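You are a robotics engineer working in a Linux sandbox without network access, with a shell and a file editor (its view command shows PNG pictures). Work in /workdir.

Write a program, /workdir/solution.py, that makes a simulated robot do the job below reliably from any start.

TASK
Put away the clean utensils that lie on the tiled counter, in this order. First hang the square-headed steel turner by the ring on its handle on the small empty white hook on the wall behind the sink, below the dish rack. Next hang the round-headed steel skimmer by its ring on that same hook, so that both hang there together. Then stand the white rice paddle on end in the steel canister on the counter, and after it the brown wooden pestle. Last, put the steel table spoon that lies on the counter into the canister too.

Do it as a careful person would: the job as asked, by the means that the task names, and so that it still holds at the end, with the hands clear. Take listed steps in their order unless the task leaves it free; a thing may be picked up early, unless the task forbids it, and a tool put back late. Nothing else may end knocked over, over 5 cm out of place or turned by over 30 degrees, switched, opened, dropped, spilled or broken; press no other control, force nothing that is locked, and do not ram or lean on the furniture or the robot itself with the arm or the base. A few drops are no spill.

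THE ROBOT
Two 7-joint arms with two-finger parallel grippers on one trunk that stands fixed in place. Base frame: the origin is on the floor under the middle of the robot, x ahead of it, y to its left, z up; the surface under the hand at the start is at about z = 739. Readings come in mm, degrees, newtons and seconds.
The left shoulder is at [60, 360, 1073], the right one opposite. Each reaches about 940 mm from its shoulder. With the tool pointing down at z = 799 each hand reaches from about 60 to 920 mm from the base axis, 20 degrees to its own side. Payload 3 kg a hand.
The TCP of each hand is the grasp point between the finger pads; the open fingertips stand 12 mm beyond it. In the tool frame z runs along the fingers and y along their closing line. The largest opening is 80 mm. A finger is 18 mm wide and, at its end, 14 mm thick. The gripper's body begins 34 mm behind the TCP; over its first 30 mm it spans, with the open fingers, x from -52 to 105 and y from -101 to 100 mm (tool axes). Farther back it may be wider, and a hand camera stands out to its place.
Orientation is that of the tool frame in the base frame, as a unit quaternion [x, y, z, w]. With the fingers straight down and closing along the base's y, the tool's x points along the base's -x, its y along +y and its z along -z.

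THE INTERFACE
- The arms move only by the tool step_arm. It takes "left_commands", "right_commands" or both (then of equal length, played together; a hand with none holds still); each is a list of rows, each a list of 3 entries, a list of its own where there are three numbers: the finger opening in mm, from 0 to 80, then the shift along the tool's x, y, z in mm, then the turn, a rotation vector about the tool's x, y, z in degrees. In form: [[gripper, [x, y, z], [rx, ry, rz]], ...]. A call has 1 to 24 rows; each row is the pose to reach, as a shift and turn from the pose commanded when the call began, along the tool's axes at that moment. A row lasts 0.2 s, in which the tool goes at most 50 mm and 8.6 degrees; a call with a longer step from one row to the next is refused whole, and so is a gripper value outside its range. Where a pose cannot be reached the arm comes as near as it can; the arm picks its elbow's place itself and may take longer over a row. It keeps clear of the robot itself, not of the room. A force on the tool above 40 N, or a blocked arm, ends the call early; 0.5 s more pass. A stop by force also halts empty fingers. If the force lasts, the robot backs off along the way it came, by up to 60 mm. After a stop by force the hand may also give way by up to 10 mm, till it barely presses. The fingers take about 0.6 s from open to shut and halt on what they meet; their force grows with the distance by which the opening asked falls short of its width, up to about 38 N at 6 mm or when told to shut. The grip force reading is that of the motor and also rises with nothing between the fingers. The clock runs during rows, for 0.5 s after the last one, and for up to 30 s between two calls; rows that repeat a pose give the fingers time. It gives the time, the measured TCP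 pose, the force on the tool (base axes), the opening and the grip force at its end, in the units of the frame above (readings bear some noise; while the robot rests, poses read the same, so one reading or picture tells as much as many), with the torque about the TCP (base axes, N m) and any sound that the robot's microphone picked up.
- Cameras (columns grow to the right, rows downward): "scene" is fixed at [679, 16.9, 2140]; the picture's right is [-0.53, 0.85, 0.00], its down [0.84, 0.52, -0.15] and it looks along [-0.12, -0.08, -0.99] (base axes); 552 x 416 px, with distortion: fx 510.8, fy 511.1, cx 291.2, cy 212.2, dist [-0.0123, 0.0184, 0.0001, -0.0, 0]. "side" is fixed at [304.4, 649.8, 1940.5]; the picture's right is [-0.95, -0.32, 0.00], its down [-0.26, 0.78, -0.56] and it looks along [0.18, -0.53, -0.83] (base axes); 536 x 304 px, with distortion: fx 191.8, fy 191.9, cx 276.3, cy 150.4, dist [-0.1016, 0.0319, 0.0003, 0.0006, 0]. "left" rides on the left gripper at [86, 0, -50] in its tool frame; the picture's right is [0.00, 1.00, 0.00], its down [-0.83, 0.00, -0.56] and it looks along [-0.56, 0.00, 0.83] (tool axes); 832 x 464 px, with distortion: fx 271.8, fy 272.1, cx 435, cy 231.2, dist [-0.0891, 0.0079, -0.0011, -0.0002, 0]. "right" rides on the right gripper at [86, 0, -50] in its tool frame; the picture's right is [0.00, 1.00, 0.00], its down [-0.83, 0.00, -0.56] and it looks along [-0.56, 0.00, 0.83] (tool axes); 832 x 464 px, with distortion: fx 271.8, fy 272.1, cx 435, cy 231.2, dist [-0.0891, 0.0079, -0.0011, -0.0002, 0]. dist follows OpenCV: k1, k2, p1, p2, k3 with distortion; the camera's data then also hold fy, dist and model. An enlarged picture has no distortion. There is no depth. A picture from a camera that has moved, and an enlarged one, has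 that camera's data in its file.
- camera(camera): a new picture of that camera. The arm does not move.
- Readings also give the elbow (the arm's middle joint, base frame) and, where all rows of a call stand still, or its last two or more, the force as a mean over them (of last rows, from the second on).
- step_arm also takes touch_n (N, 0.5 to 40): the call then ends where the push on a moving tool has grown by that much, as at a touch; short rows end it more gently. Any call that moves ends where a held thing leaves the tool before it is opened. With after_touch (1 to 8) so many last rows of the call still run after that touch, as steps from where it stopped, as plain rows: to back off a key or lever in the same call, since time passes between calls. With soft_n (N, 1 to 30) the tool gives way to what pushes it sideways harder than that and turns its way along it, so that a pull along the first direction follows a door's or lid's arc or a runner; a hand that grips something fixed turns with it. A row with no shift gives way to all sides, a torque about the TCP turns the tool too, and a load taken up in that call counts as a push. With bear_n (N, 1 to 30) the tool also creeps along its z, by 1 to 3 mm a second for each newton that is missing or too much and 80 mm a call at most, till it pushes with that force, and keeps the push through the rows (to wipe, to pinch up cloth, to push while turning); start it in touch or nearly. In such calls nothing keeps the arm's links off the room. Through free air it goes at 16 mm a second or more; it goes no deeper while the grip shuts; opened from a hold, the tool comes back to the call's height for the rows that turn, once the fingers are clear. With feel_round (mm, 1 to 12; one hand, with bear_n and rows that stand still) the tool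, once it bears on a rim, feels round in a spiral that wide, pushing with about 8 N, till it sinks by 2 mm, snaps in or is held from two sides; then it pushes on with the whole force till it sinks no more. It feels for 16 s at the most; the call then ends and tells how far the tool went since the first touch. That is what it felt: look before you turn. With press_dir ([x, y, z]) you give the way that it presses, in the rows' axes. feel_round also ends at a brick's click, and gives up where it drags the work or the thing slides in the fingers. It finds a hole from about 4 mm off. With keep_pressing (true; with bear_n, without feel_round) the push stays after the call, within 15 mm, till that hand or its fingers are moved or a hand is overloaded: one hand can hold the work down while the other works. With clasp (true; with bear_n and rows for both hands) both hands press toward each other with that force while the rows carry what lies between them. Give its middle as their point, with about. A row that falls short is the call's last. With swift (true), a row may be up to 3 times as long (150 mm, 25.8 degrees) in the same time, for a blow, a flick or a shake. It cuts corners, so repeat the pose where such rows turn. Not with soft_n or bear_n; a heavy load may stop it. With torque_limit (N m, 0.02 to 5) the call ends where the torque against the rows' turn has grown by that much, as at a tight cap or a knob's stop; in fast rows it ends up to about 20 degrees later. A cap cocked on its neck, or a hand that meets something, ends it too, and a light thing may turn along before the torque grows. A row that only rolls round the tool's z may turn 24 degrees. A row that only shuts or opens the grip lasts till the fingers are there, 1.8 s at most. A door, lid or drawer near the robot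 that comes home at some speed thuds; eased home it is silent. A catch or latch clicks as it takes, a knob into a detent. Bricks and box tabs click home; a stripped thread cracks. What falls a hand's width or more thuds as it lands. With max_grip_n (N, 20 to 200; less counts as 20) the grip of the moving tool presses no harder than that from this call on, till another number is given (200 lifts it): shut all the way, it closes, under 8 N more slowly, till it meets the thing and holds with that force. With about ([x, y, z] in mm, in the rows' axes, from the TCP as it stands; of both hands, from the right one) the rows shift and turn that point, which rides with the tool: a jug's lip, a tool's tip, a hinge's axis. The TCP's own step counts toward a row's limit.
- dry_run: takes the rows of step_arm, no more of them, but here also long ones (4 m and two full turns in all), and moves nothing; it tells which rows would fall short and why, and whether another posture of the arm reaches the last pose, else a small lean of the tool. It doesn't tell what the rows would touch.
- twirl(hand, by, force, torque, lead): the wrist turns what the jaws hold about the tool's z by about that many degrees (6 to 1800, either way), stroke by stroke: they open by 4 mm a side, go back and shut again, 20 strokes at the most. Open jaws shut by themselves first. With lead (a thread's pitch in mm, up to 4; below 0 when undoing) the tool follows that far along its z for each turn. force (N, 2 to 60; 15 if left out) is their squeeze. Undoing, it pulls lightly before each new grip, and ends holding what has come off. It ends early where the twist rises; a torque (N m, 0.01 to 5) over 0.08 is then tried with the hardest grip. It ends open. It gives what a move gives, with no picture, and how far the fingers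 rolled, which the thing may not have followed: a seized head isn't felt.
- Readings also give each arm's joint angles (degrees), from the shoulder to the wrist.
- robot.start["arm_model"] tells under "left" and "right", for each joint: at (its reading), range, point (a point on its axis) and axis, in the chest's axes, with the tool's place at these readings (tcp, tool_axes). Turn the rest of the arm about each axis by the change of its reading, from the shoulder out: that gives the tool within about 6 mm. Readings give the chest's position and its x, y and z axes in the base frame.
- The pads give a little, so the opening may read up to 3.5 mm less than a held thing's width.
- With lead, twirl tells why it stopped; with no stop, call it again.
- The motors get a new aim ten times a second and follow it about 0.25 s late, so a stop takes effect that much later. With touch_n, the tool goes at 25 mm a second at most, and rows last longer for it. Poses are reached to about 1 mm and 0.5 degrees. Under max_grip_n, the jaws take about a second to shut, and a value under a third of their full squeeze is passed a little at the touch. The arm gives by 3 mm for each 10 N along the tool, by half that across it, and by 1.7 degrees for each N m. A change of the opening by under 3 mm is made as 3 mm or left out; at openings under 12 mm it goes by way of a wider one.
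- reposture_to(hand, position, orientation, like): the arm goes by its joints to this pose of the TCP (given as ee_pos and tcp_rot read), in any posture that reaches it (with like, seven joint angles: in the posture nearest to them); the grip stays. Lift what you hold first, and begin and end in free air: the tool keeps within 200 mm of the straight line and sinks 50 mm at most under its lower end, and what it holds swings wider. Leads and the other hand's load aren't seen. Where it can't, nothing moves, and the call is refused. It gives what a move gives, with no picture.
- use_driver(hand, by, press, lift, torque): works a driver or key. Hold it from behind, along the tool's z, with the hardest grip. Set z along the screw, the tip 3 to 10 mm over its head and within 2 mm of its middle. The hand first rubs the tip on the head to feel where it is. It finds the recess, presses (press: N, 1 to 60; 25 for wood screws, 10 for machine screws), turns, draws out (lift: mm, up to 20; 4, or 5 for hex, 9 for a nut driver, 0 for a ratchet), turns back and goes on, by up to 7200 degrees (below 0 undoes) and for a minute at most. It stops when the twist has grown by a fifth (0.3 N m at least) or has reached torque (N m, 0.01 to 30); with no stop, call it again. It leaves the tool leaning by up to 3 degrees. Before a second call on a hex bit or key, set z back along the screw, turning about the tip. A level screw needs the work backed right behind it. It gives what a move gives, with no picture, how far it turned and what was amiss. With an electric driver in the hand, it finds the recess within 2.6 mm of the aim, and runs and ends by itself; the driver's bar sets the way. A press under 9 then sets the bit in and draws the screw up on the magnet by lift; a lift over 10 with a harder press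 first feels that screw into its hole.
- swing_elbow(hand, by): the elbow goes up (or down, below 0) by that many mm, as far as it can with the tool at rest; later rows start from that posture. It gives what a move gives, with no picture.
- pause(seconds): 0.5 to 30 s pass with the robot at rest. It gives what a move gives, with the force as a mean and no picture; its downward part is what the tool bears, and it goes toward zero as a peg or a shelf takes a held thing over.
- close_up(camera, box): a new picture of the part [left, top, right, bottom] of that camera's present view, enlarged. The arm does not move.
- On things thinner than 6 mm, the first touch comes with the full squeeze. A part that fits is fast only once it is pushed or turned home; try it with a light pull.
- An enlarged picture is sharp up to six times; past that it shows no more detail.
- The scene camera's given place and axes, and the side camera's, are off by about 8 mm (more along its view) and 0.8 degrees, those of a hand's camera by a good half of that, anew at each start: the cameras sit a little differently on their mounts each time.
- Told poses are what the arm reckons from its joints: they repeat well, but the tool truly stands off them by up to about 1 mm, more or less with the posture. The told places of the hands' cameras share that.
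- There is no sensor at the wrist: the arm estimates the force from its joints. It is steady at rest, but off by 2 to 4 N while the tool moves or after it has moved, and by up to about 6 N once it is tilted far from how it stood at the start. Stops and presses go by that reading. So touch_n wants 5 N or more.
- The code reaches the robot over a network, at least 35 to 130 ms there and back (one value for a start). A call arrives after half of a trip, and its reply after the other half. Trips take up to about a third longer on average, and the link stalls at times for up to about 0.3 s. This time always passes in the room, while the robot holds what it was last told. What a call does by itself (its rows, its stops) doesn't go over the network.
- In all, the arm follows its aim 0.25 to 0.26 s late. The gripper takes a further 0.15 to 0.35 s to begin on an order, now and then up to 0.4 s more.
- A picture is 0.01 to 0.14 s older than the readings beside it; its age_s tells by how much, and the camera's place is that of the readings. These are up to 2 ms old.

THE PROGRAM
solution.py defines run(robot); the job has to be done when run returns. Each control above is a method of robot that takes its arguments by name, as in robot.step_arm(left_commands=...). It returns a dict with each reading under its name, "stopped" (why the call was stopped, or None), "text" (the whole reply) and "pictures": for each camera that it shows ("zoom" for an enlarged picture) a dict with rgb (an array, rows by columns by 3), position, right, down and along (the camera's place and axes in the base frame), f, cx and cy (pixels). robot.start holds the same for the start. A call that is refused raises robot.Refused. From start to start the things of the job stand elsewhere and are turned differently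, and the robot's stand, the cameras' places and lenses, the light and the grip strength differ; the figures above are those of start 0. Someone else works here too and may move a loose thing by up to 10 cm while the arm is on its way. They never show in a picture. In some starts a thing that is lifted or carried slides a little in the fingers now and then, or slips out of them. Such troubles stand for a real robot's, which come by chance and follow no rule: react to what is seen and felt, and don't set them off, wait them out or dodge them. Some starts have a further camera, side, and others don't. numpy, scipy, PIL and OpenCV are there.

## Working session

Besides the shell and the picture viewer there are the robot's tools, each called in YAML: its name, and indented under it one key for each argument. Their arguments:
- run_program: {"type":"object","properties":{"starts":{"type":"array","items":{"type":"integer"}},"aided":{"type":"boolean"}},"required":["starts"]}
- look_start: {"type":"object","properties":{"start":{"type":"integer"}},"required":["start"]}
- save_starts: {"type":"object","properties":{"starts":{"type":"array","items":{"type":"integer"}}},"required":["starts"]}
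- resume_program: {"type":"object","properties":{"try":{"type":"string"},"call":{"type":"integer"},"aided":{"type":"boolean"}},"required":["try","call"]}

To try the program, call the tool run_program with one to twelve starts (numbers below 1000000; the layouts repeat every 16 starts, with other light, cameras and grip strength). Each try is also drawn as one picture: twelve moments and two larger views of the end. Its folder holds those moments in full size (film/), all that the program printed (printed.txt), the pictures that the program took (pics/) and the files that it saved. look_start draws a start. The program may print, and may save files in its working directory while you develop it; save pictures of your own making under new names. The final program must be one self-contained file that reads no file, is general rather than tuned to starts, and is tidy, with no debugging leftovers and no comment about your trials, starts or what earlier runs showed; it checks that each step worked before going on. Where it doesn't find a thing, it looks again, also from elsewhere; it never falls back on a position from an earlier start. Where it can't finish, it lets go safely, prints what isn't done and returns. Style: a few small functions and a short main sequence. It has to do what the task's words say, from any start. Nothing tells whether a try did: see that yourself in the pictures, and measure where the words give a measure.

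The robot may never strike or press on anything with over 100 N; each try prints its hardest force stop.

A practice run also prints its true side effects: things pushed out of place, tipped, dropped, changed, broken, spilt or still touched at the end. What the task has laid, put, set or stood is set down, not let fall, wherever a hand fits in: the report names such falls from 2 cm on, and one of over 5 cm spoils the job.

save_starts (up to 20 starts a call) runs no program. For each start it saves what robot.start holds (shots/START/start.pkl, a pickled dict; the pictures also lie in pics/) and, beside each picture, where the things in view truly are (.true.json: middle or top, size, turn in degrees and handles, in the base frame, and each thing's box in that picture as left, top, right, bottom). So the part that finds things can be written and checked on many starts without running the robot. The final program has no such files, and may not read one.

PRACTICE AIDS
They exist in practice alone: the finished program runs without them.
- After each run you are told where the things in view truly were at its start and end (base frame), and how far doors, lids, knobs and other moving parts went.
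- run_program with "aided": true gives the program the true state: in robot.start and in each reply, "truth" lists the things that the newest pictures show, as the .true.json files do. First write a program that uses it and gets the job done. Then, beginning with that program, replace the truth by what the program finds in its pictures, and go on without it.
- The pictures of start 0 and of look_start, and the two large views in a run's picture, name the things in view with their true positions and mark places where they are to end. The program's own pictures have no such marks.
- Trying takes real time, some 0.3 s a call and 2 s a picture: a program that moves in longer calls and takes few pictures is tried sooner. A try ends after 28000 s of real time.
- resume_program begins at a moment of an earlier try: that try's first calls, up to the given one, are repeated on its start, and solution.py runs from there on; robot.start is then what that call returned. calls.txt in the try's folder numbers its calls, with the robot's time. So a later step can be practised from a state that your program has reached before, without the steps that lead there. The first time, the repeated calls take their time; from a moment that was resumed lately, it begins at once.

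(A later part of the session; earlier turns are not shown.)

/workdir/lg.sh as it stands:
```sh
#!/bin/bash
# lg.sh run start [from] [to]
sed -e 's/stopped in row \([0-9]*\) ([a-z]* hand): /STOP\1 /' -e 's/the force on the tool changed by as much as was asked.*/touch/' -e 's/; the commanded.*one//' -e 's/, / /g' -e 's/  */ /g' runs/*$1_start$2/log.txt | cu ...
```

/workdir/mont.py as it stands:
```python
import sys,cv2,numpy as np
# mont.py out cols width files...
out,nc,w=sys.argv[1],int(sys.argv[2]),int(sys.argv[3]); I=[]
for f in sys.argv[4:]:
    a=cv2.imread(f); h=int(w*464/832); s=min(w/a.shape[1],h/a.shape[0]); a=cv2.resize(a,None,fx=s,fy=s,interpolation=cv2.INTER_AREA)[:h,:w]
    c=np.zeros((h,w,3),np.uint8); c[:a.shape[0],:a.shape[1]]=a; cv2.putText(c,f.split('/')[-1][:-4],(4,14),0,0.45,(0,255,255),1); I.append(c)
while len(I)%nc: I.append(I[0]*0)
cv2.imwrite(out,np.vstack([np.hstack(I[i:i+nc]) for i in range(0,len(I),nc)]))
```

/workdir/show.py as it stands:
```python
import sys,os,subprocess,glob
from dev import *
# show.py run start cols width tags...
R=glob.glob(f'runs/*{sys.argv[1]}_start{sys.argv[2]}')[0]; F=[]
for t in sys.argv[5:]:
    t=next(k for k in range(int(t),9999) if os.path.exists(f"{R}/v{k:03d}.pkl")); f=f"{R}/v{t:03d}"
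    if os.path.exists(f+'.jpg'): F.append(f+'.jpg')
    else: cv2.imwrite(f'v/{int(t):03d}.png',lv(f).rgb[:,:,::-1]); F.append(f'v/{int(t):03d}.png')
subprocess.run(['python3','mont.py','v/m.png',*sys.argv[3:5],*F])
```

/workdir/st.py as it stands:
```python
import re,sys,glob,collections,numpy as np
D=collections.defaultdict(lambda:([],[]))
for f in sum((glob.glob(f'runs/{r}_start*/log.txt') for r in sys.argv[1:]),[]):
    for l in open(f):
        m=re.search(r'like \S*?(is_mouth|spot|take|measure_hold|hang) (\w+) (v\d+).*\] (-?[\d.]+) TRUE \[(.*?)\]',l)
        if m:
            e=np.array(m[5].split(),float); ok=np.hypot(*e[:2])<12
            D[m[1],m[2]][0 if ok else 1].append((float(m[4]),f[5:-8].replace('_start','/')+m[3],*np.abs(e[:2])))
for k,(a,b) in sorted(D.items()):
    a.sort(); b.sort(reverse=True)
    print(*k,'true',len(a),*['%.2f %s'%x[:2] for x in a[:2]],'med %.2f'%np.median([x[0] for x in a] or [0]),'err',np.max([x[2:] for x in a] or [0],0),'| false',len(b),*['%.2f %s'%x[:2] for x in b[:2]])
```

```bash
cd /workdir && ./lg.sh 014 29 | grep -v '^ *[0-9.]* *dry' | cut -c1-170 | sed -n 1,400p | grep -n -i -E 'TROUBLE|STOP|like|hold change' | cut -c1-175
```

```text
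9: 27.9 like find_hook v015 v018 (855.8 -454.2 1187.7 | 0.0 0.0 0.0) [0.58 0.82 0.85] 0.66 
18: 50.6 like fetch>survey>spot paddle v028 (801.5 124.7 747.0 | -0.0 -0.0 -173.6) [0.67 0.46] 0.51 TRUE [ 195.2 -118.2 -3. ] tilt 0/-0 age 0
19: 50.6 like fetch>survey>spot paddle v029 (497.4 100.1 747.0 | 0.0 0.0 2.9) [0.54 0.48] 0.49 TRUE [-86.7 109.6 -3. ] tilt 0/-0 age 0
20: 50.6 like fetch>survey>spot paddle v030 (751.9 -11.5 747.0 | 0.0 0.0 128.5) [0.29 0.6 ] 0.37 TRUE [235.2 59.2 -3. ] tilt 0/-0 age 0
21: 50.6 like fetch>survey>spot pestle v031 (565.7 390.6 762.5 | -0.3 2.6 14.7) [0.99 0.99] 0.99 TRUE [-5.5 2. 0.2] tilt 92/3 age 0
22: 50.6 like fetch>survey>spot spoon v032 (498.1 294.6 740.5 | 2.6 -2.5 93.0) [0.96 0.87] 0.89 TRUE [ 1.5 1.9 -4.1] tilt 3/-3 age 0
23: 50.6 like survey>spot>is_mouth canister v027 (729.7 251.6 864.0 | 0.0 0.0 0.0) [0.56 0.5 ] 0.52 TRUE [-2.7 1.4 0.5] tilt 0/-0 age 0
26: 55.4 like fetch>survey>spot turner v036 (452.2 -30.1 741.0 | 0.0 0.0 -0.3) [0.78 0.91 0.92] 0.83 TRUE [-4.3 0.6 0. ] tilt 90/-0 age 0
27: 55.4 like fetch>survey>spot skimmer v037 (454.2 100.4 741.0 | 0.0 0.0 -0.1) [0.81 0.84 0.85] 0.82 TRUE [-5.8 -0.1 0. ] tilt 90/-0 age 0
30: 58.7 like fetch>find>spot turner v041 (453.0 -29.4 741.0 | 0.0 0.0 -0.3) [0.8 0.93 0.97] 0.85 TRUE [-5.1 0. 0. ] tilt 90/-0 age 0
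33: 62.5 like fetch>take turner v045 (451.0 -30.1 741.0 | 0.0 0.0 -0.2) [0.75 0.95] 0.80 TRUE [-3.1 0.5 0. ] tilt 90/-0 age 0
36: 70.7 #48 r take>bear>feel (526.2 -30.3 754.6 | y-0.1) p34 [-20 79 65 91 -47 82 57] F [2.8 -1.2 1.6] gap 40.0 STOP12 touch
37: 72.8 #49 r take>bear>feel (526.1 -30.2 754.6 | y0.0) p34 [-19 79 65 91 -47 82 57] F [2.8 -1.3 0.8] gap 40.0 STOP8 touch
45: 95.3 like hang>thread>measure_hold turner v058 (830.4 -526.1 1157.7 | 90.9 7.9 -145.3) [0.93 0.97] 0.94 TRUE [-1.1 -0.5 0. ] tilt 25/64 age 0
46: 95.3 hold change (-0.4 0.6 -0.4 | 0.0 -0.3 0.1)
50: 111.4 #62 r thread>bear>feel (862.1 -457.4 1093.8 | y-170.1) p120 [-61 68 69 92 127 52 -15] F [0.7 -3.0 -0.8] gap 12.9 STOP12 touch
51: 114.3 #63 r thread>bear>feel (862.1 -455.8 1093.2 | y-170.2) p121 [-61 68 69 92 126 52 -15] F [1.4 -3.3 -1.2] gap 12.9 STOP11 touch
52: 117.3 #64 r thread>bear>feel (861.9 -457.1 1093.2 | y-169.6) p120 [-61 68 69 92 126 52 -14] F [0.8 -3.4 -0.4] gap 12.9 STOP12 touch
60: 138.4 like hang turner v073 (879.9 -456.2 1168.3 | -6.2 90.7 7.8) [0.5 0.95 0.82] 0.63 TRUE [-0.8 -0.6 -0. ] tilt 1/89 age 0
66: 153.5 like fetch>survey>spot paddle v080 (802.0 124.6 747.0 | -0.0 -0.0 -173.6) [0.64 0.46] 0.50 TRUE [ 195.6 -118.6 -3. ] tilt 0/-0 age 0
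67: 153.5 like fetch>survey>spot paddle v081 (496.3 100.8 747.0 | 0.0 0.0 4.0) [0.5 0.46] 0.47 TRUE [-83.7 108.7 -3. ] tilt 0/-0 age 0
68: 153.5 like fetch>survey>spot paddle v082 (587.4 164.8 747.0 | 0.0 0.0 152.8) [0.95 0.92] 0.93 TRUE [ 3.4 -0.1 -3. ] tilt 0/-0 age 0
69: 153.5 like fetch>survey>spot pestle v083 (566.6 391.0 762.5 | -0.3 2.6 14.7) [0.99 0.99] 0.99 TRUE [-6.4 1.9 0.1] tilt 92/3 age 0
70: 153.5 like fetch>survey>spot spoon v084 (498.3 294.6 740.5 | 2.6 -2.5 92.9) [0.95 0.87] 0.89 TRUE [ 1.5 2.1 -4.1] tilt 3/-3 age 0
71: 153.5 like survey>spot>is_mouth canister v079 (730.0 251.6 864.0 | 0.0 0.0 0.0) [0.58 0.49] 0.52 TRUE [-3. 1.4 0.5] tilt 0/-0 age 0
74: 158.0 like fetch>survey>spot skimmer v088 (453.8 100.3 741.0 | 0.0 0.0 -0.2) [0.79 0.85 0.8 ] 0.80 TRUE [-5.4 0.1 0. ] tilt 90/-0 age 0
77: 160.6 like fetch>find>spot skimmer v092 (453.1 100.7 741.0 | 0.0 0.0 -0.3) [0.86 0.87 0.87] 0.86 TRUE [-4.7 -0.2 0. ] tilt 90/-0 age 0
80: 164.5 like fetch>take skimmer v096 (450.4 99.8 741.0 | 0.0 0.0 -0.2) [0.75 0.96] 0.80 TRUE [-2. 0.6 0. ] tilt 90/-0 age 0
83: 172.4 #99 r take>bear>feel (525.4 99.7 754.6 | y-0.4) p34 [2 85 66 67 -44 86 59] F [3.9 -1.0 1.2] gap 40.0 STOP12 touch
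84: 174.8 #100 r take>bear>feel (525.3 98.9 754.7 | y-0.3) p34 [2 85 65 67 -44 86 59] F [4.2 -2.0 1.7] gap 40.0 STOP9 touch
92: 197.5 like hang>thread>measure_hold skimmer v109 (830.7 -524.4 1158.9 | 91.2 7.7 -145.0) [0.93 0.96] 0.94 TRUE [-0.8 -0.3 -0.9] tilt 25/64 age 0
93: 197.5 hold change (0.0 0.9 0.1 | -0.0 0.1 0.3)
97: 213.9 #113 r thread>bear>feel (852.4 -456.0 1093.7 | y-170.1) p120 [-63 67 69 94 128 52 -16] F [0.2 -2.7 -2.0] gap 12.9 STOP14 touch
98: 217.1 #114 r thread>bear>feel (851.9 -456.1 1093.5 | y-170.1) p120 [-63 67 69 94 128 53 -16] F [0.5 -1.4 -2.2] gap 12.9 STOP13 touch
106: 238.9 like hang skimmer v123 (869.9 -454.8 1167.6 | -9.9 92.3 10.5) [0.35 0.88 0.85] 0.52 TRUE [-0.9 -0.5 0.4] tilt 2/87 age 0
113: 255.6 like fetch>survey>spot paddle v131 (587.4 164.9 747.0 | 0.0 0.0 152.8) [0.94 0.93] 0.93 TRUE [ 3.3 -0.2 -3. ] tilt 0/-0 age 0
114: 255.6 like fetch>survey>spot pestle v132 (566.5 391.1 762.5 | -0.3 2.6 14.7) [0.99 0.99] 0.99 TRUE [-6.4 1.8 0.1] tilt 92/3 age 0
115: 255.6 like fetch>survey>spot spoon v133 (498.5 294.8 740.5 | 2.6 -2.5 93.0) [0.96 0.85] 0.88 TRUE [ 1.4 2.2 -4. ] tilt 3/-3 age 0
116: 255.6 like survey>spot>is_mouth canister v130 (730.4 250.7 864.0 | 0.0 0.0 0.0) [0.57 0.52] 0.53 TRUE [-3.4 2.3 0.5] tilt 0/-0 age 0
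119: 258.7 like fetch>find>spot paddle v137 (587.2 164.7 747.0 | 0.0 0.0 152.7) [0.96 0.92] 0.93 TRUE [ 3.2 -0.3 -3. ] tilt 0/-0 age 0
122: 263.4 like fetch>take paddle v145 (585.1 166.3 747.0 | 0.0 0.0 153.1) [0.98 0.88] 0.90 TRUE [ 0.7 -0.5 -3. ] tilt 0/-0 age 0
125: 272.1 #148 l take>bear>feel (505.2 207.0 751.3 | y-26.8) p0 [17 28 2 140 -3 13 -5] F [0.2 -0.8 1.7] gap 38.4 STOP16 touch
128: 275.8 #151 l fetch>take>grip (505.0 206.1 751.7 | y-26.8) p-0 [16 28 2 140 -3 12 -5] F [0.3 -0.1 1.2] gap 23.3 STOP1 the force on the tool passed its limit at 40 N (the 
130: 276.6 !! TROUBLE the rice paddle is not in the hand
135: 289.9 like fetch>survey>spot paddle v158 (585.8 163.8 747.0 | 0.0 0.0 152.6) [0.95 0.93] 0.93 TRUE [ 2.9 -0.1 -3. ] tilt 0/-0 age 0
136: 289.9 like fetch>survey>spot pestle v159 (566.0 390.7 762.5 | -0.3 2.6 14.7) [0.99 0.99] 0.99 TRUE [-5.8 2. 0.1] tilt 92/3 age 0
137: 289.9 like fetch>survey>spot spoon v160 (498.1 294.5 740.5 | 2.6 -2.5 92.9) [0.95 0.85] 0.87 TRUE [ 1.6 1.9 -4.1] tilt 3/-3 age 0
138: 289.9 like survey>spot>is_mouth canister v157 (729.7 251.6 864.0 | 0.0 0.0 0.0) [0.54 0.57] 0.55 TRUE [-2.7 1.4 0.5] tilt 0/-0 age 0
141: 292.9 like fetch>find>spot paddle v164 (585.7 163.8 747.0 | 0.0 0.0 152.4) [0.97 0.91] 0.92 TRUE [ 2.8 0. -3. ] tilt 0/-0 age 0
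144: 297.5 like fetch>take paddle v172 (583.9 165.6 747.0 | 0.0 0.0 152.8) [0.97 0.89] 0.91 TRUE [ 0.4 0.1 -3. ] tilt 0/-0 age 0
147: 306.3 #175 l take>bear>feel (503.9 206.9 751.3 | y-27.4) p-0 [16 27 2 140 -4 12 -5] F [-0.2 -0.3 1.0] gap 38.4 STOP16 touch
148: 308.6 #176 l take>bear>feel (503.7 206.5 751.2 | y-27.1) p0 [17 27 2 140 -4 12 -4] F [-1.3 0.5 2.7] gap 38.4 STOP8 touch
152: 318.4 #180 l fetch>take>trip (505.9 206.0 837.4 | y-27.4) p-0 [14 13 4 143 -2 24 -7] F [-1.2 2.0 0.6] gap 0.0 STOP8 the held thing left the tool TRUE [-18.5 -4. -89.2] t
155: 322.2 !! TROUBLE the rice paddle is not in the hand
158: 324.8 like fetch>survey>spot paddle v186 (609.3 163.1 747.0 | 0.0 0.0 156.4) [0.94 0.92] 0.93 TRUE [ 2.8 -0.8 -3. ] tilt 0/-0 age 0
159: 324.8 like fetch>survey>spot pestle v187 (566.0 390.9 762.5 | -0.3 2.6 14.7) [0.99 0.99] 0.99 TRUE [-5.8 1.9 0.1] tilt 92/3 age 0
160: 324.8 like fetch>survey>spot spoon v188 (498.2 294.5 740.5 | 2.6 -2.5 93.0) [0.96 0.83] 0.86 TRUE [ 1.6 1.9 -4.1] tilt 3/-3 age 0
161: 324.8 like survey>spot>is_mouth canister v185 (730.5 250.4 864.0 | 0.0 0.0 0.0) [0.55 0.52] 0.52 TRUE [-3.5 2.6 0.5] tilt 0/-0 age 0
164: 328.0 like fetch>find>spot paddle v192 (609.4 163.3 747.0 | 0.0 0.0 156.3) [0.96 0.89] 0.90 TRUE [ 2.8 -0.5 -3. ] tilt 0/-0 age 0
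167: 332.8 like fetch>take paddle v200 (607.3 165.0 747.0 | 0.0 0.0 156.7) [0.97 0.92] 0.93 TRUE [ 0.2 -0.3 -3. ] tilt 0/-0 age 0
170: 341.5 #203 l take>bear>feel (524.9 200.7 751.3 | y-23.4) p0 [15 29 3 136 -6 15 0] F [1.0 1.4 1.3] gap 37.7 STOP17 touch
173: 345.2 #206 l fetch>take>grip (525.1 200.8 751.4 | y-23.4) p-0 [15 29 3 136 -6 14 0] F [-0.1 3.6 5.6] gap 16.7 STOP1 the force on the tool passed its limit at 40 N (the r
178: 369.5 #213 l lay_down>bear>feel (538.0 569.0 751.3 | y135.2) p0 [-12 32 -10 130 18 19 98] F [-0.3 1.0 1.7] gap 10.9 STOP14 touch
179: 372.5 #214 l lay_down>bear>feel (537.9 569.3 751.2 | y134.8) p-0 [-11 33 -10 130 17 19 99] F [-1.2 1.5 1.3] gap 10.9 STOP12 touch
187: 390.4 like fetch>survey>spot paddle v223 (480.9 627.1 747.0 | 0.0 0.0 -45.0) [0.98 0.95] 0.96 TRUE [-1.5 0.1 -3. ] tilt 0/-0 age 0
188: 390.4 like fetch>survey>spot pestle v224 (565.8 390.7 762.5 | -0.3 2.6 14.7) [0.99 0.99] 0.99 TRUE [-5.6 2. 0.1] tilt 92/3 age 0
189: 390.4 like fetch>survey>spot spoon v225 (498.2 294.4 740.5 | 2.6 -2.5 93.0) [0.95 0.83] 0.86 TRUE [ 1.7 2. -4.1] tilt 3/-3 age 0
190: 390.4 like survey>spot>is_mouth canister v222 (729.5 251.1 864.0 | 0.0 0.0 0.0) [0.59 0.55] 0.56 TRUE [-2.5 1.9 0.5] tilt 0/-0 age 0
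193: 393.5 like fetch>find>spot paddle v229 (480.8 627.1 747.0 | 0.0 0.0 -45.0) [0.95 0.95] 0.95 TRUE [-1.5 0.1 -3. ] tilt 0/-0 age 0
197: 401.4 like fetch>take paddle v234 (478.7 630.0 747.0 | 0.0 0.0 -45.0) [0.97 0.87] 0.90 TRUE [ 2.1 -0.4 -3. ] tilt 0/-0 age 0
200: 409.5 #237 l take>bear>feel (488.9 620.0 753.9 | y134.8) p40 [-25 34 -15 128 79 49 28] F [-0.1 -0.1 0.5] gap 37.6 STOP13 touch
201: 411.8 #238 l take>bear>feel (488.4 620.5 753.9 | y135.2) p40 [-24 34 -15 128 79 48 28] F [0.8 0.0 0.3] gap 37.6 STOP9 touch
208: 427.2 like find>spot>is_mouth canister v245 (728.8 251.4 864.0 | 0.0 0.0 0.0) [0.97 0.84] 0.87 TRUE [-1.8 1.6 0.5] tilt 0/-0 age 0
210: 428.4 like stand>measure_hold paddle v248 (563.3 445.8 1062.2 | -67.0 -0.1 166.5) [0.92 0.86] 0.88 TRUE [-0.7 -0.4 -2.5] tilt 43/44 age 0
211: 428.4 hold change (3.4 0.4 0.9 | 0.0 3.7 -0.3)
216: 444.5 #253 l lower>bear>feel (754.6 214.5 931.0 | y-54.9) p-38 [8 30 2 105 56 30 -92] F [1.9 0.9 1.7] gap 11.1 STOP11 touch
217: 447.3 #254 l lower>bear>feel (754.5 215.4 930.8 | y-55.0) p-37 [8 30 2 105 56 30 -92] F [0.9 0.3 1.6] gap 11.1 STOP11 touch
225: 465.5 like fetch>survey>spot pestle v263 (565.2 390.8 762.5 | -0.3 2.6 14.7) [0.99 0.99] 0.99 TRUE [-5.1 1.7 0.2] tilt 92/3 age 0
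226: 465.5 like fetch>survey>spot spoon v264 (498.4 294.5 740.5 | 2.6 -2.5 93.0) [0.96 0.83] 0.86 TRUE [ 1.6 2.1 -4.1] tilt 3/-3 age 0
227: 465.5 like survey>spot>is_mouth canister v262 (729.7 251.6 864.0 | 0.0 0.0 0.0) [0.5 0.52] 0.51 TRUE [-2.7 1.4 0.5] tilt 0/-0 age 0
230: 468.6 like fetch>find>spot pestle v268 (563.6 390.0 762.5 | -0.3 2.6 14.8) [0.99 0.99] 0.99 TRUE [-3.3 1.9 0.3] tilt 92/3 age 0
234: 477.7 like fetch>take pestle v273 (557.4 390.2 762.5 | -0.3 2.6 15.3) [1. 1.] 1.00 TRUE [ 2.7 -0.7 0.5] tilt 92/3 age 0
244: 502.1 like find>spot>is_mouth canister v283 (728.5 251.4 864.0 | 0.0 0.0 0.0) [0.86 0.81] 0.83 TRUE [-1.5 1.6 0.5] tilt 0/-0 age 0
246: 503.2 like stand>measure_hold pestle v286 (567.8 445.0 1071.1 | -63.0 -0.2 167.7) [1. 1.] 1.00 TRUE [ 0.2 -0.7 -1.7] tilt 133/41 age 0
247: 503.2 hold change (2.6 0.7 -0.5 | -0.0 -1.3 -1.0)
252: 521.6 #291 l lower>bear>feel (750.7 260.9 895.4 | y-54.5) p-44 [7 34 -5 103 71 43 -102] F [1.2 0.1 0.7] gap 45.1 STOP20 touch
253: 524.1 #292 l lower>bear>feel (751.0 260.9 895.4 | y-54.5) p-44 [7 34 -5 103 71 43 -102] F [0.5 0.7 1.1] gap 45.1 STOP9 touch
261: 544.6 like fetch>survey>spot spoon v301 (498.1 294.6 740.5 | 2.6 -2.5 92.9) [0.96 0.84] 0.87 TRUE [ 1.5 1.9 -4.1] tilt 3/-3 age 0
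262: 544.6 like survey>spot>is_mouth canister v300 (729.3 251.2 864.0 | 0.0 0.0 0.0) [0.53 0.52] 0.52 TRUE [-2.3 1.8 0.5] tilt 0/-0 age 0
265: 547.1 like fetch>find>spot spoon v305 (498.6 294.5 740.5 | 2.6 -2.5 93.1) [0.95 0.78] 0.82 TRUE [ 1.6 2.2 -4.1] tilt 3/-3 age 0
268: 553.2 like fetch>take spoon v309 (495.9 295.2 740.5 | 2.6 -2.5 93.7) [0.93 0.79] 0.83 TRUE [ 0.8 -1.3 -4. ] tilt 3/-3 age 0
271: 561.5 #312 l take>bear>feel (495.6 308.3 754.1 | y-86.2) p40 [20 30 -3 132 -52 48 -23] F [0.1 0.8 3.2] gap 37.4 STOP13 touch
272: 563.4 #313 l take>bear>feel (495.0 308.2 754.2 | y-86.2) p40 [20 30 -3 132 -52 48 -23] F [0.3 1.6 2.0] gap 37.4 STOP7 touch
278: 577.3 like find>spot>is_mouth canister v319 (729.0 252.0 864.0 | 0.0 0.0 0.0) [0.61 0.66] 0.62 TRUE [-2. 1. 0.5] tilt 0/-0 age 0
280: 578.3 like stand>measure_hold spoon v322 (570.4 446.3 1058.1 | -57.5 -0.1 170.1) [0.86 0.91] 0.87 TRUE [-0.2 -0. -3.3] tilt 37/37 age 0
281: 578.3 hold change (0.3 -0.9 0.1 | 0.0 0.6 -0.4)
286: 596.4 #327 l lower>bear>feel (675.9 268.1 890.9 | y-54.8) p-57 [28 26 -28 123 107 50 -141] F [-0.2 0.9 2.2] gap 10.9 STOP18 touch
287: 599.0 #328 l lower>bear>feel (676.3 267.7 890.8 | y-54.9) p-57 [28 26 -28 123 108 50 -141] F [1.1 0.8 2.4] gap 10.9 STOP10 touch
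```

```bash
cd /workdir && grep -n -E '^ *(26[3-9]|27[0-9]|30[0-9]|31[0-9]|34[0-9])\.' runs/014_start29/log.txt | cut -c1-420
```

```text
128: 263.4 #144 l fetch>take>move (507.7 205.7 819.0 | y-27.4) p-0 [16, 16, 3, 142, -2, 22, -7] F [0.2, 2.0, 0.3] gap 80.1  
129: 263.4    like fetch>take paddle v145 (585.1 166.3 747.0 | 0.0 0.0 153.1) [0.98 0.88] 0.90 TRUE [ 0.7 -0.5 -3. ] tilt 0/-0 age 0
130: 265.0 #146 l fetch>take>move (505.5 207.3 798.6 | y-26.8) p0 [16, 20, 3, 142, -2, 19, -6] F [0.1, 0.8, 0.4] gap 38.4  
131: 268.2 #147 l fetch>take>feel (505.2 206.8 760.2 | y-26.8) p0 [16, 26, 2, 140, -3, 14, -6] F [-0.3, 0.1, 0.5] gap 38.4  
132: 272.1 #148 l take>bear>feel (505.2 207.0 751.3 | y-26.8) p0 [17, 28, 2, 140, -3, 13, -5] F [0.2, -0.8, 1.7] gap 38.4 stopped in row 16 (left hand): the force on the tool changed by as much as was asked; the commanded pose now l 
133: 274.1 #149 l take>bear>feel (505.3 207.1 751.4 | y-26.8) p-0 [17, 28, 2, 140, -4, 12, -5] F [-1.3, 0.6, 10.3] gap 38.4  
134: 274.9 #150 l take>bear>move (505.3 207.1 751.3 | y-26.8) p-0 [17, 28, 2, 140, -4, 12, -5] F [-1.7, 0.8, 10.6] gap 38.4  
135: 275.8 #151 l fetch>take>grip (505.0 206.1 751.7 | y-26.8) p-0 [16, 28, 2, 140, -3, 12, -5] F [0.3, -0.1, 1.2] gap 23.3 stopped in row 1 (left hand): the force on the tool passed its limit at 40 N (the readings are from after the  
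136: 276.6 #152 l check_hold>let_go>grip (504.9 206.0 751.5 | y-26.8) p-0 [16, 28, 2, 140, -3, 12, -5] F [1.1, 0.2, 1.8] gap 37.7  
137: 276.6 !! TROUBLE the rice paddle is not in the hand
158: 302.5 #174 l fetch>take>feel (503.6 206.3 760.7 | y-27.4) p0 [16, 26, 3, 141, -4, 14, -5] F [0.9, 0.3, 0.8] gap 38.4  
159: 306.3 #175 l take>bear>feel (503.9 206.9 751.3 | y-27.4) p-0 [16, 27, 2, 140, -4, 12, -5] F [-0.2, -0.3, 1.0] gap 38.4 stopped in row 16 (left hand): the force on the tool changed by as much as was asked; the commanded pose now l 
160: 308.6 #176 l take>bear>feel (503.7 206.5 751.2 | y-27.1) p0 [17, 27, 2, 140, -4, 12, -4] F [-1.3, 0.5, 2.7] gap 38.4 stopped in row 8 (left hand): the force on the tool changed by as much as was asked; the commanded pose now li 
161: 309.4 #177 l take>bear>move (503.7 206.5 751.3 | y-27.1) p0 [17, 27, 2, 140, -4, 12, -4] F [-0.9, -0.1, 1.2] gap 38.4  
162: 310.8 #178 l fetch>take>grip (503.7 206.6 751.2 | y-27.1) p0 [17, 27, 2, 140, -4, 12, -4] F [-0.2, 0.1, 0.7] gap 10.9  
163: 316.2 #179 l fetch>take>trip (503.5 207.1 782.2 | y-27.1) p0 [16, 22, 2, 142, -4, 16, -5] F [0.5, 0.2, 0.3] gap 10.9  TRUE [-0.   0.4 -3. ] tilt 0/-0 age 0
164: 318.4 #180 l fetch>take>trip (505.9 206.0 837.4 | y-27.4) p-0 [14, 13, 4, 143, -2, 24, -7] F [-1.2, 2.0, 0.6] gap 0.0 stopped in row 8 (left hand): the held thing left the tool; the commanded pose is now the measured one TRUE [-18.5  -4.  -89.2] tilt 0/0 age 0
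187: 341.5 #203 l take>bear>feel (524.9 200.7 751.3 | y-23.4) p0 [15, 29, 3, 136, -6, 15, 0] F [1.0, 1.4, 1.3] gap 37.7 stopped in row 17 (left hand): the force on the tool changed by as much as was asked; the commanded pose now l 
188: 343.5 #204 l take>bear>feel (524.9 200.7 751.3 | y-23.4) p-0 [15, 29, 3, 136, -6, 15, 0] F [0.2, 1.5, 10.2] gap 37.7  
189: 344.3 #205 l take>bear>move (524.9 200.7 751.3 | y-23.4) p-0 [15, 29, 3, 136, -6, 15, 0] F [0.0, 1.7, 10.7] gap 37.7  
190: 345.2 #206 l fetch>take>grip (525.1 200.8 751.4 | y-23.4) p-0 [15, 29, 3, 136, -6, 14, 0] F [-0.1, 3.6, 5.6] gap 16.7 stopped in row 1 (left hand): the force on the tool passed its limit at 40 N (the readings are from after the  
```

```bash
cd /workdir && python3 show.py 014 29 2 1600 137 145 172 200
```

```text
(no output)
```

```bash
cd /workdir && ./lg.sh 014 12 | grep -v ' dry ' | grep -v 'survey>spot' | sed -n 10,110p | sed -e 's/\[[-0-9 ]*\] F/F/' | cut -c1-175
```

```text
 32.6 #19 r find_hook>trip (504.6 -317.4 1093.3 | y-112.1) p73 F [-0.2 -0.1 3.0] gap 80.1 
 37.9 #20 r find_hook>trip (411.3 -88.7 1064.1 | y-12.2) p8 F [0.6 0.0 0.1] gap 80.1 
 39.1 #21 r find_hook>trip (400.1 -60.0 1060.9 | y-0.1) p0 F [2.6 1.0 -0.2] gap 80.1 
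 40.4 #22 l go_home (503.0 448.3 1060.0 | y0.1) p0 F [-0.5 1.0 0.6] gap 80.1 
 42.0 #23 r go_home (501.9 -2.1 1059.3 | y-0.1) p-0 F [0.2 1.0 1.5] gap 80.1 
 44.4 #24 r go_home (501.8 -1.6 1059.8 | y-0.1) p0 F [-0.5 0.9 2.3] gap 80.1 
 45.1 #25 r fetch>go_home (501.7 -2.7 1059.5 | y-0.1) p0 F [0.1 1.2 1.7] gap 80.1 
 46.2 #26 l fetch>survey>move (412.2 447.5 1059.9 | y0.1) p-0 F [1.1 -0.3 1.1] gap 80.1 
 48.9 #31 l fetch>survey>trip (502.0 448.0 1059.9 | y0.1) p0 F [-0.7 1.3 0.6] gap 80.1 
 50.1 #32 r fetch>survey>move (411.1 -3.3 1060.3 | y-0.1) p-0 F [0.1 1.2 0.9] gap 80.1 
 52.9 #37 r fetch>survey>trip (502.5 -2.7 1060.1 | y-0.0) p0 F [2.1 0.9 0.0] gap 80.1 
 53.6 #38 r fetch>find>move (502.2 -2.6 1060.2 | y-0.1) p0 F [2.2 1.4 -0.1] gap 80.1 
 53.6 like fetch>find>spot turner v040 (398.7 -31.5 741.0 | 0.0 0.0 0.1) [0.84 0.91 0.97] 0.88 TRUE [-0.8 1.3 0. ] tilt 90/-0 age 0
 54.8 #41 r fetch>find>trip (502.2 -2.6 1060.1 | y-0.1) p0 F [2.3 1.4 0.0] gap 80.1 
 57.0 #43 r fetch>take>move (473.5 -32.4 819.0 | y0.4) p34 F [-0.6 1.1 0.1] gap 80.1 
 57.0 like fetch>take turner v044 (399.0 -30.1 741.0 | 0.0 0.0 0.2) [0.77 0.95] 0.82 TRUE [-1.1 -0.3 0. ] tilt 90/-0 age 0
 58.8 #45 r fetch>take>move (473.8 -30.5 798.8 | y0.4) p34 F [0.9 1.4 0.0] gap 39.9 
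 61.9 #46 r fetch>take>feel (474.6 -30.4 760.2 | y0.3) p34 F [-0.2 1.1 1.0] gap 39.9 
 65.0 #47 r take>bear>feel (473.9 -30.4 754.5 | y0.2) p34 F [0.2 0.2 0.8] gap 39.9 STOP13 touch
 67.1 #48 r take>bear>feel (473.8 -30.4 754.5 | y0.4) p34 F [0.0 -0.6 0.7] gap 40.2 STOP8 touch
 67.9 #49 r take>bear>move (473.8 -30.4 754.5 | y0.3) p34 F [-0.3 -0.4 0.6] gap 39.9 
 69.0 #50 r fetch>take>grip (473.9 -30.4 754.5 | y0.3) p34 F [0.1 -0.2 0.4] gap 13.3 
 74.4 #51 r fetch>take>trip (474.5 -31.5 818.9 | y0.1) p34 F [1.9 1.6 0.4] gap 13.3 TRUE [-1.7 -0.5 -6.4] tilt 80/0 age 0
 76.7 #52 r fetch>take>trip (502.4 -1.9 1059.9 | y-0.2) p0 F [0.0 0.8 -1.1] gap 13.3 TRUE [-1.3 -1. -6.1] tilt 114/-34 age 0
 82.0 #53 r hang>move (537.5 -271.8 1090.2 | y-102.2) p66 F [4.0 1.9 1.1] gap 13.3 TRUE [-2.3 0.5 -9.1] tilt 43/32 age 0
 86.8 #54 r hang>move (560.2 -452.1 1109.3 | y-169.9) p110 F [-0.9 -0.5 1.5] gap 13.3 TRUE [ 4.2 0.3 -11.6] tilt 1/76 age 0
 88.7 #55 r hang>thread>move (736.9 -529.3 1095.9 | y-170.3) p98 F [-1.2 -0.1 1.3] gap 13.3 TRUE [ 4.1 1.5 -11.3] tilt 11/64 age 0
 88.7 like hang>thread>measure_hold turner v057 (760.2 -525.3 1155.0 | 108.3 9.0 -133.5) [0.92 0.85] 0.87 TRUE [-3.4 -0.2 -3.2] tilt 11/78 age 0
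 88.7 !! TROUBLE the turner has swung in the hand
 91.2 #58 r hang>trip (560.6 -452.4 1109.7 | y-169.9) p110 F [-0.4 -1.3 0.8] gap 13.3 TRUE [-2.8 -0. -2.8] tilt 1/89 age 0
 96.6 #59 r hang>trip (526.7 -194.6 1081.5 | y-72.4) p47 F [1.8 2.6 0.8] gap 13.3 TRUE [-3. -0.6 -2.8] tilt 62/27 age 0
 100.6 #60 r hang>trip (501.9 -2.3 1059.8 | y-0.3) p0 F [1.1 -0.1 0.3] gap 13.3 TRUE [ -4.1 -1.2 -14.2] tilt 95/-20 age 0
 102.5 #63 r lay_down>move (454.4 -18.2 912.1 | y-15.2) p15 F [0.3 1.3 0.8] gap 0.0 STOP5 the held thing left the tool TRUE [ -56.2 4.2 -160.4] tilt 90/-5 age 0 hea
 103.8 #64 r check_hold>let_go>grip (454.5 -18.1 912.0 | y-15.2) p15 F [0.5 1.2 0.8] gap 39.9 
 103.8 !! TROUBLE the turner is not in the hand
 105.6 #65 r lay_down>trip (502.2 -2.8 1060.3 | y-0.0) p0 F [1.3 0.2 0.1] gap 39.9 
 106.8 #66 r fetch>go_home (502.0 -2.7 1060.1 | y-0.0) p0 F [1.2 0.1 0.7] gap 80.1 
 108.6 #67 r fetch>go_home (502.1 -2.5 1060.1 | y-0.0) p-0 F [-0.3 0.9 0.4] gap 80.1 
 109.7 #68 l fetch>survey>move (411.8 446.9 1058.9 | y0.1) p-0 F [0.7 1.3 0.8] gap 80.1 
 111.9 #73 l fetch>survey>trip (502.7 447.7 1059.9 | y0.1) p0 F [-1.3 0.5 0.3] gap 80.1 
 113.0 #74 r fetch>survey>move (412.2 -2.6 1059.8 | y-0.0) p-0 F [0.1 0.9 0.9] gap 80.1 
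 115.5 #79 r fetch>survey>trip (502.1 -2.2 1060.0 | y0.1) p0 F [0.2 -0.4 0.6] gap 80.1 
 116.3 #80 r fetch>find>move (501.9 -2.2 1060.1 | y0.1) p0 F [0.3 -0.1 0.5] gap 80.1 
 116.3 like fetch>find>spot turner v082 (355.0 6.0 741.0 | 0.0 0.0 -12.6) [0.82 0.84 0.89] 0.83 TRUE [-0.7 1.5 0. ] tilt 90/-0 age 0
 117.5 #83 r fetch>find>trip (501.9 -2.2 1060.1 | y0.1) p0 F [0.3 -0.1 0.4] gap 80.1 
 119.9 #85 r fetch>take>move (427.9 -10.3 818.2 | y-12.7) p34 F [1.9 -0.7 0.9] gap 80.1 
 119.9 like fetch>take turner v086 (356.3 7.7 741.0 | 0.0 0.0 -12.9) [0.66 0.97] 0.74 TRUE [-1.6 0.2 0. ] tilt 90/-0 age 0
 121.6 #87 r fetch>take>move (429.5 -8.8 799.3 | y-12.7) p34 F [0.5 0.4 1.8] gap 39.9 
 124.9 #88 r fetch>take>feel (429.4 -8.8 760.0 | y-12.7) p34 F [2.0 1.5 0.8] gap 39.9 
 128.0 #89 r take>bear>feel (429.6 -8.8 754.3 | y-12.7) p34 F [0.2 2.7 1.5] gap 39.9 STOP12 touch
 130.1 #90 r take>bear>feel (429.5 -8.6 754.3 | y-13.0) p34 F [0.4 1.8 1.7] gap 39.9 STOP8 touch
 130.8 #91 r take>bear>move (429.5 -8.6 754.3 | y-13.0) p34 F [0.2 1.9 1.5] gap 39.9 
 132.0 #92 r fetch>take>grip (429.0 -8.4 754.3 | y-13.0) p34 F [-0.1 1.4 0.7] gap 13.3 
 137.3 #93 r fetch>take>trip (428.8 -9.0 796.2 | y-13.0) p34 F [1.2 -0.4 0.9] gap 13.3 TRUE [-0.3 -0.4 -0.8] tilt 90/0 age 0
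 140.2 #94 r fetch>take>trip (501.7 -3.0 1060.0 | y0.0) p0 F [-0.5 1.3 -0.5] gap 13.3 TRUE [-1.8 -0. -7.7] tilt 113/-34 age 0
 145.6 #95 r hang>move (536.3 -272.4 1089.6 | y-102.2) p66 F [3.4 0.6 2.6] gap 13.3 TRUE [ -2.4 0.6 -10.8] tilt 42/32 age 0
 150.4 #96 r hang>move (559.2 -453.0 1109.6 | y-170.2) p110 F [-0.6 -0.2 2.4] gap 13.3 TRUE [ 0.2 0.6 -11. ] tilt 2/76 age 0
 152.1 #97 r hang>thread>move (736.7 -530.7 1095.3 | y-170.0) p98 F [-1.2 0.1 2.4] gap 12.9 TRUE [ 5.8 1.1 -12.8] tilt 9/64 age 0
 152.1 like hang>thread>measure_hold turner v099 (758.2 -526.1 1152.8 | 109.0 9.7 -133.2) [0.92 0.77] 0.81 TRUE [-3. 0.1 -4.4] tilt 9/79 age 0
 152.1 !! TROUBLE the turner has swung in the hand
 154.4 #100 r hang>trip (559.9 -452.4 1109.3 | y-170.3) p110 F [1.0 0.4 2.3] gap 12.9 TRUE [-3. 2.2 -4.6] tilt 3/90 age 0
 159.8 #101 r hang>trip (527.1 -205.0 1082.9 | y-76.3) p50 F [3.3 1.8 0.3] gap 12.9 TRUE [-2.2 1.4 -4.6] tilt 58/30 age 0
 163.9 #102 r hang>trip (501.8 -2.4 1059.8 | y0.1) p0 F [1.0 -1.7 -1.0] gap 12.9 TRUE [-3.4 0.3 -8. ] tilt 103/-19 age 0
 166.3 #105 r lay_down>move (437.4 -22.0 816.6 | y-19.7) p20 F [0.5 1.6 0.6] gap 12.9 TRUE [-2.8 0.8 -8.4] tilt 83/-0 age 0
 170.9 #106 r lay_down>feel (438.4 -21.9 758.5 | y-19.7) p19 F [2.2 0.9 1.4] gap 12.9 TRUE [-2.8 0.7 -4.4] tilt 88/-0 age 0
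 173.4 #107 r lay_down>bear>feel (438.5 -22.3 754.1 | y-19.7) p20 F [2.5 -0.5 1.9] gap 12.9 STOP10 touch
 175.4 #108 r lay_down>bear>feel (438.1 -21.0 754.0 | y-20.3) p20 F [2.3 -0.1 2.0] gap 12.9 STOP7 touch
 176.1 #109 r lay_down>bear>move (437.7 -20.9 754.9 | y-20.3) p20 F [2.5 -0.1 0.7] gap 12.9 TRUE [-2.6 0.2 -3.6] tilt 90/0 age 0
 177.2 #110 r lay_down>let_go>grip (437.7 -21.0 754.6 | y-20.3) p20 F [2.6 -0.5 1.5] gap 39.9 
 182.6 #111 r lay_down>trip (437.6 -22.2 799.2 | y-19.7) p20 F [3.0 0.2 0.8] gap 39.9 
 185.9 #112 r lay_down>trip (500.8 -2.9 1060.2 | y0.2) p0 F [0.6 0.8 -0.4] gap 39.9 
 187.2 #113 r fetch>go_home (501.4 -3.0 1060.1 | y0.3) p-0 F [1.4 0.6 0.1] gap 80.1 
 189.0 #114 r fetch>go_home (502.3 -2.9 1059.8 | y-0.1) p-0 F [0.9 0.6 -1.0] gap 80.1 
 190.1 #115 l fetch>survey>move (411.3 447.3 1059.0 | y0.1) p-0 F [1.5 -0.4 1.3] gap 80.1 
 192.3 #120 l fetch>survey>trip (502.7 447.4 1059.7 | y0.1) p0 F [0.5 0.6 0.1] gap 80.1 
 193.4 #121 r fetch>survey>move (411.6 -1.8 1060.2 | y-0.1) p-0 F [1.0 0.4 0.2] gap 80.1 
 195.5 #125 r fetch>survey>trip (501.6 -2.2 1059.9 | y-0.0) p0 F [-0.9 0.0 1.2] gap 80.1 
 196.2 #126 r fetch>find>move (502.0 -2.3 1059.7 | y-0.1) p-0 F [0.1 0.4 1.3] gap 80.1 
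 196.2 like fetch>find>spot skimmer v128 (399.2 99.2 741.0 | 0.0 0.0 -0.1) [0.88 0.88 0.75] 0.79 TRUE [-0.8 1.1 0. ] tilt 90/-0 age 0
 197.4 #129 r fetch>find>trip (502.0 -2.3 1059.7 | y-0.1) p-0 F [0.0 0.2 1.2] gap 80.1 
 199.8 #131 r fetch>take>move (473.7 99.1 819.0 | y0.1) p34 F [3.0 1.3 -0.5] gap 80.1 
 199.8 like fetch>take skimmer v132 (399.0 99.6 741.0 | 0.0 0.0 0.2) [0.73 0.97] 0.79 TRUE [-0.6 -0.1 0. ] tilt 90/-0 age 0
 201.4 #133 r fetch>take>move (473.3 100.1 799.4 | y0.1) p34 F [1.0 1.3 -1.7] gap 39.9 
 204.8 #134 r fetch>take>feel (473.7 100.2 760.2 | y0.1) p34 F [1.4 1.2 1.4] gap 39.9 
 207.9 #135 r take>bear>feel (474.3 100.0 754.3 | y0.1) p34 F [0.4 -0.1 1.6] gap 39.9 STOP13 touch
 210.1 #136 r take>bear>feel (473.3 100.6 754.2 | y0.1) p34 F [-0.2 0.3 1.3] gap 39.9 STOP8 touch
 210.8 #137 r take>bear>move (473.3 100.6 754.2 | y0.1) p34 F [-0.4 0.1 1.4] gap 39.9 
 212.1 #138 r fetch>take>grip (473.3 100.6 754.2 | y0.6) p34 F [0.1 -0.1 0.6] gap 13.3 
 217.5 #139 r fetch>take>trip (473.6 99.6 793.8 | y0.1) p34 F [1.2 0.4 0.5] gap 13.3 TRUE [ 0.2 -0.7 -0.5] tilt 90/0 age 0
 220.4 #140 r fetch>take>trip (502.8 -4.2 1059.7 | y0.1) p0 F [1.6 1.0 1.8] gap 13.3 TRUE [-0.3 -0.8 -1.1] tilt 123/-34 age 0
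 225.8 #141 r hang>move (537.8 -273.4 1088.6 | y-101.7) p66 F [2.0 1.5 1.1] gap 13.3 TRUE [-0.6 0. -6.2] tilt 48/32 age 0
 230.6 #142 r hang>move (560.5 -453.1 1109.0 | y-169.7) p110 F [0.6 0.1 1.3] gap 13.3 TRUE [-1. 0.8 -7.3] tilt 4/76 age 0
 233.1 #143 r hang>thread>move (737.7 -531.1 1095.6 | y-170.2) p98 F [-0.6 0.5 2.2] gap 13.3 TRUE [ 1.2 1.1 -8.1] tilt 15/64 age 0
 233.1 like hang>thread>measure_hold skimmer v145 (767.2 -526.5 1157.9 | 104.4 9.4 -137.1) [0.92 0.84] 0.86 TRUE [-2. 1.6 -1.2] tilt 15/75 age 0
 233.1 hold change (5.3 0.5 13.4 | -0.0 10.4 -0.5)
 235.5 #146 r hang>thread>move (753.9 -459.7 1134.7 | y-169.8) p88 F [0.4 -1.3 1.6] gap 13.3 TRUE [-2.4 1.2 -1.4] tilt 25/64 age 0
 241.6 #147 r hang>thread>feel (783.3 -457.5 1111.0 | y-170.0) p96 F [1.3 -0.9 2.1] gap 13.3 TRUE [-1.8 1.5 -1.7] tilt 17/72 age 0
 246.9 #148 r hang>thread>feel (804.5 -455.5 1105.2 | y-169.8) p110 F [-2.2 0.4 2.3] gap 13.3 TRUE [-2.3 1.3 -1.3] tilt 3/86 age 0
 250.4 #149 r thread>bear>feel (805.2 -455.1 1099.5 | y-169.9) p110 F [0.4 -1.4 4.0] gap 13.3 STOP14 touch
 253.2 #150 r thread>bear>feel (804.3 -455.3 1099.4 | y-169.9) p109 F [-0.1 -2.2 2.1] gap 13.3 STOP12 touch
 254.0 #151 r thread>bear>move (804.6 -455.3 1099.4 | y-169.9) p109 F [-0.3 -1.7 1.6] gap 13.3 TRUE [-2.1 2. -1.3] tilt 3/86 age 0
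```

```bash
cd /workdir && for s in 12 26; do echo == $s; ./lg.sh 014 $s | grep -E 'TROUBLE|hold change|left the tool|40 N|like hang |like stand|like hang>|REFUSED' | sed -e 's/\[[-0-9 ]*\] F/F/' | cut -c1-175; done; python3 st.py 014 | tail -12
```

```text
== 12
 88.7 like hang>thread>measure_hold turner v057 (760.2 -525.3 1155.0 | 108.3 9.0 -133.5) [0.92 0.85] 0.87 TRUE [-3.4 -0.2 -3.2] tilt 11/78 age 0
 88.7 !! TROUBLE the turner has swung in the hand
 102.5 #63 r lay_down>move (454.4 -18.2 912.1 | y-15.2) p15 F [0.3 1.3 0.8] gap 0.0 STOP5 the held thing left the tool TRUE [ -56.2 4.2 -160.4] tilt 90/-5 age 0 hea
 103.8 !! TROUBLE the turner is not in the hand
 152.1 like hang>thread>measure_hold turner v099 (758.2 -526.1 1152.8 | 109.0 9.7 -133.2) [0.92 0.77] 0.81 TRUE [-3. 0.1 -4.4] tilt 9/79 age 0
 152.1 !! TROUBLE the turner has swung in the hand
 233.1 like hang>thread>measure_hold skimmer v145 (767.2 -526.5 1157.9 | 104.4 9.4 -137.1) [0.92 0.84] 0.86 TRUE [-2. 1.6 -1.2] tilt 15/75 age 0
 233.1 hold change (5.3 0.5 13.4 | -0.0 10.4 -0.5)
 273.3 like hang skimmer v159 (822.9 -450.9 1167.0 | -9.5 89.9 8.7) [0.48 0.97 0.87] 0.63 TRUE [-1.6 -1.7 -1.9] tilt 1/89 age 0
 337.6 #196 l lay_down>bear>feel (412.1 321.8 751.2 | y90.1) p-0 F [-0.3 0.5 0.7] gap 10.8 STOP12 the force on the tool passed its limit at 40 N (the readings are from 
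 382.8 #229 l fetch>take>trip (413.3 243.5 791.9 | y-90.2) p40 F [-0.5 -0.2 0.6] gap 0.0 STOP22 the held thing left the tool TRUE [ -3. 0.3 -40.5] tilt 0/0 age 0
 389.3 !! TROUBLE the rice paddle is not in the hand
 429.6 like stand>measure_hold paddle v263 (515.9 447.1 1064.2 | -64.0 -0.4 167.8) [0.94 0.92] 0.92 TRUE [ 1.9 1. -3.6] tilt 42/42 age 0
 429.6 hold change (0.6 0.3 0.5 | 0.0 2.0 -0.1)
 514.7 like stand>measure_hold pestle v307 (519.2 446.8 1072.0 | 63.2 -0.3 -167.9) [0.99 1. ] 0.99 TRUE [ 0.5 0.8 -1.3] tilt 133/41 age 0
 514.7 hold change (1.6 1.0 -0.4 | 0.0 -1.0 0.4)
 595.6 like stand>measure_hold spoon v349 (520.0 447.7 1056.9 | 58.6 -0.1 -169.6) [0.85 0.94] 0.88 TRUE [-0.6 0.8 -2.4] tilt 37/38 age 0
 595.6 hold change (2.0 -0.1 0.3 | 0.0 1.3 0.3)
== 26
 98.7 like hang>thread>measure_hold turner v056 (815.6 -529.2 1157.7 | 104.3 8.9 -136.4) [0.94 0.87] 0.88 TRUE [-3.1 -1.2 -2. ] tilt 15/75 age 0
 98.7 hold change (7.2 0.8 13.8 | 0.0 10.6 0.3)
 138.6 like hang turner v070 (881.9 -456.7 1167.4 | -6.6 89.1 7.2) [0.39 0.96 0.9 ] 0.57 TRUE [-2.7 2.3 -1.9] tilt 1/89 age 0
 178.4 #97 r fetch>take>grip (471.0 99.1 751.2 | y0.7) p-0 F [0.7 0.2 -0.4] gap 37.4 STOP1 the force on the tool passed its limit at 40 N (the readings are from afte
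 179.8 !! TROUBLE the skimmer is not in the hand
 301.0 like hang>thread>measure_hold skimmer v168 (825.3 -527.0 1159.4 | 96.2 7.9 -141.6) [0.91 0.94] 0.92 TRUE [-2. -1.8 -1.9] tilt 21/68 age 0
 301.0 hold change (1.4 1.2 5.3 | 0.0 4.1 0.4)
 342.4 like hang skimmer v182 (871.8 -456.7 1167.0 | -8.5 91.2 9.1) [0.48 0.92 0.85] 0.62 TRUE [-1.5 2.6 -1.4] tilt 1/88 age 0
 379.9 !! TROUBLE the rice paddle is not in the hand
 408.4 #226 l take>bear>feel (454.6 295.6 751.1 | y-68.2) p0 F [-0.2 -0.8 0.8] gap 38.4 STOP16 the force on the tool passed its limit at 40 N (the readings are from af
 488.3 #265 l fetch>take>trip (424.1 346.5 843.1 | y-135.2) p40 F [-0.7 -1.1 1.4] gap 0.0 STOP5 the held thing left the tool TRUE [ -5.7 -2.1 -91.9] tilt 0/0 age 0
 496.5 !! TROUBLE the rice paddle is not in the hand
 539.1 like stand>measure_hold paddle v297 (566.5 444.4 1065.7 | 72.0 -0.3 -164.9) [0.88 0.91] 0.89 TRUE [ 0.2 0.2 -4.4] tilt 47/47 age 0
 539.1 hold change (-1.3 -0.2 1.7 | -0.0 7.2 -0.4)
 619.8 like stand>measure_hold pestle v335 (568.0 443.8 1071.8 | 63.4 -0.3 -168.2) [0.99 1. ] 0.99 TRUE [ 0.8 0.3 -1.9] tilt 133/41 age 0
 619.8 hold change (1.6 0.5 -0.4 | -0.0 -1.1 0.5)
 698.8 like stand>measure_hold spoon v373 (570.1 443.8 1058.8 | -58.0 -0.3 169.8) [0.88 0.93] 0.90 TRUE [-2. 0.6 -2.6] tilt 37/38 age 0
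 698.8 hold change (-0.1 0.2 0.2 | 0.0 0.8 -0.6)
measure_hold spoon true 3 0.87 014/29v322 0.88 014/12v349 med 0.88 err [2.  0.8] | false 0
measure_hold turner true 4 0.81 014/12v099 0.87 014/12v057 med 0.88 err [3.4 1.2] | false 0
spot paddle true 30 0.76 014/12v177 0.82 014/12v070 med 0.92 err [5.5 3.7] | false 5 0.51 014/29v028 0.50 014/29v080
spot pestle true 26 0.99 014/12v029 0.99 014/12v071 med 0.99 err [8.1 2.4] | false 0
spot skimmer true 14 0.71 014/12v078 0.74 014/12v124 med 0.81 err [5.8 2.3] | false 1 0.53 014/12v035
spot spoon true 29 0.73 014/12v330 0.82 014/12v119 med 0.86 err [4.5 2.2] | false 0
spot turner true 14 0.60 014/12v211 0.64 014/12v326 med 0.82 err [5.1 3. ] | false 4 0.48 014/12v212 0.19 014/12v076
take paddle true 11 0.88 014/12v222 0.89 014/12v249 med 0.91 err [2.1 1.7] | false 0
take pestle true 3 0.99 014/26v322 1.00 014/12v294 med 1.00 err [2.7 1. ] | false 0
take skimmer true 5 0.72 014/26v118 0.79 014/12v132 med 0.79 err [2.4 0.6] | false 0
take spoon true 3 0.83 014/29v309 0.90 014/12v335 med 0.90 err [1.4 1.3] | false 0
take turner true 4 0.74 014/12v086 0.80 014/29v045 med 0.81 err [3.1 0.5] | false 0
```

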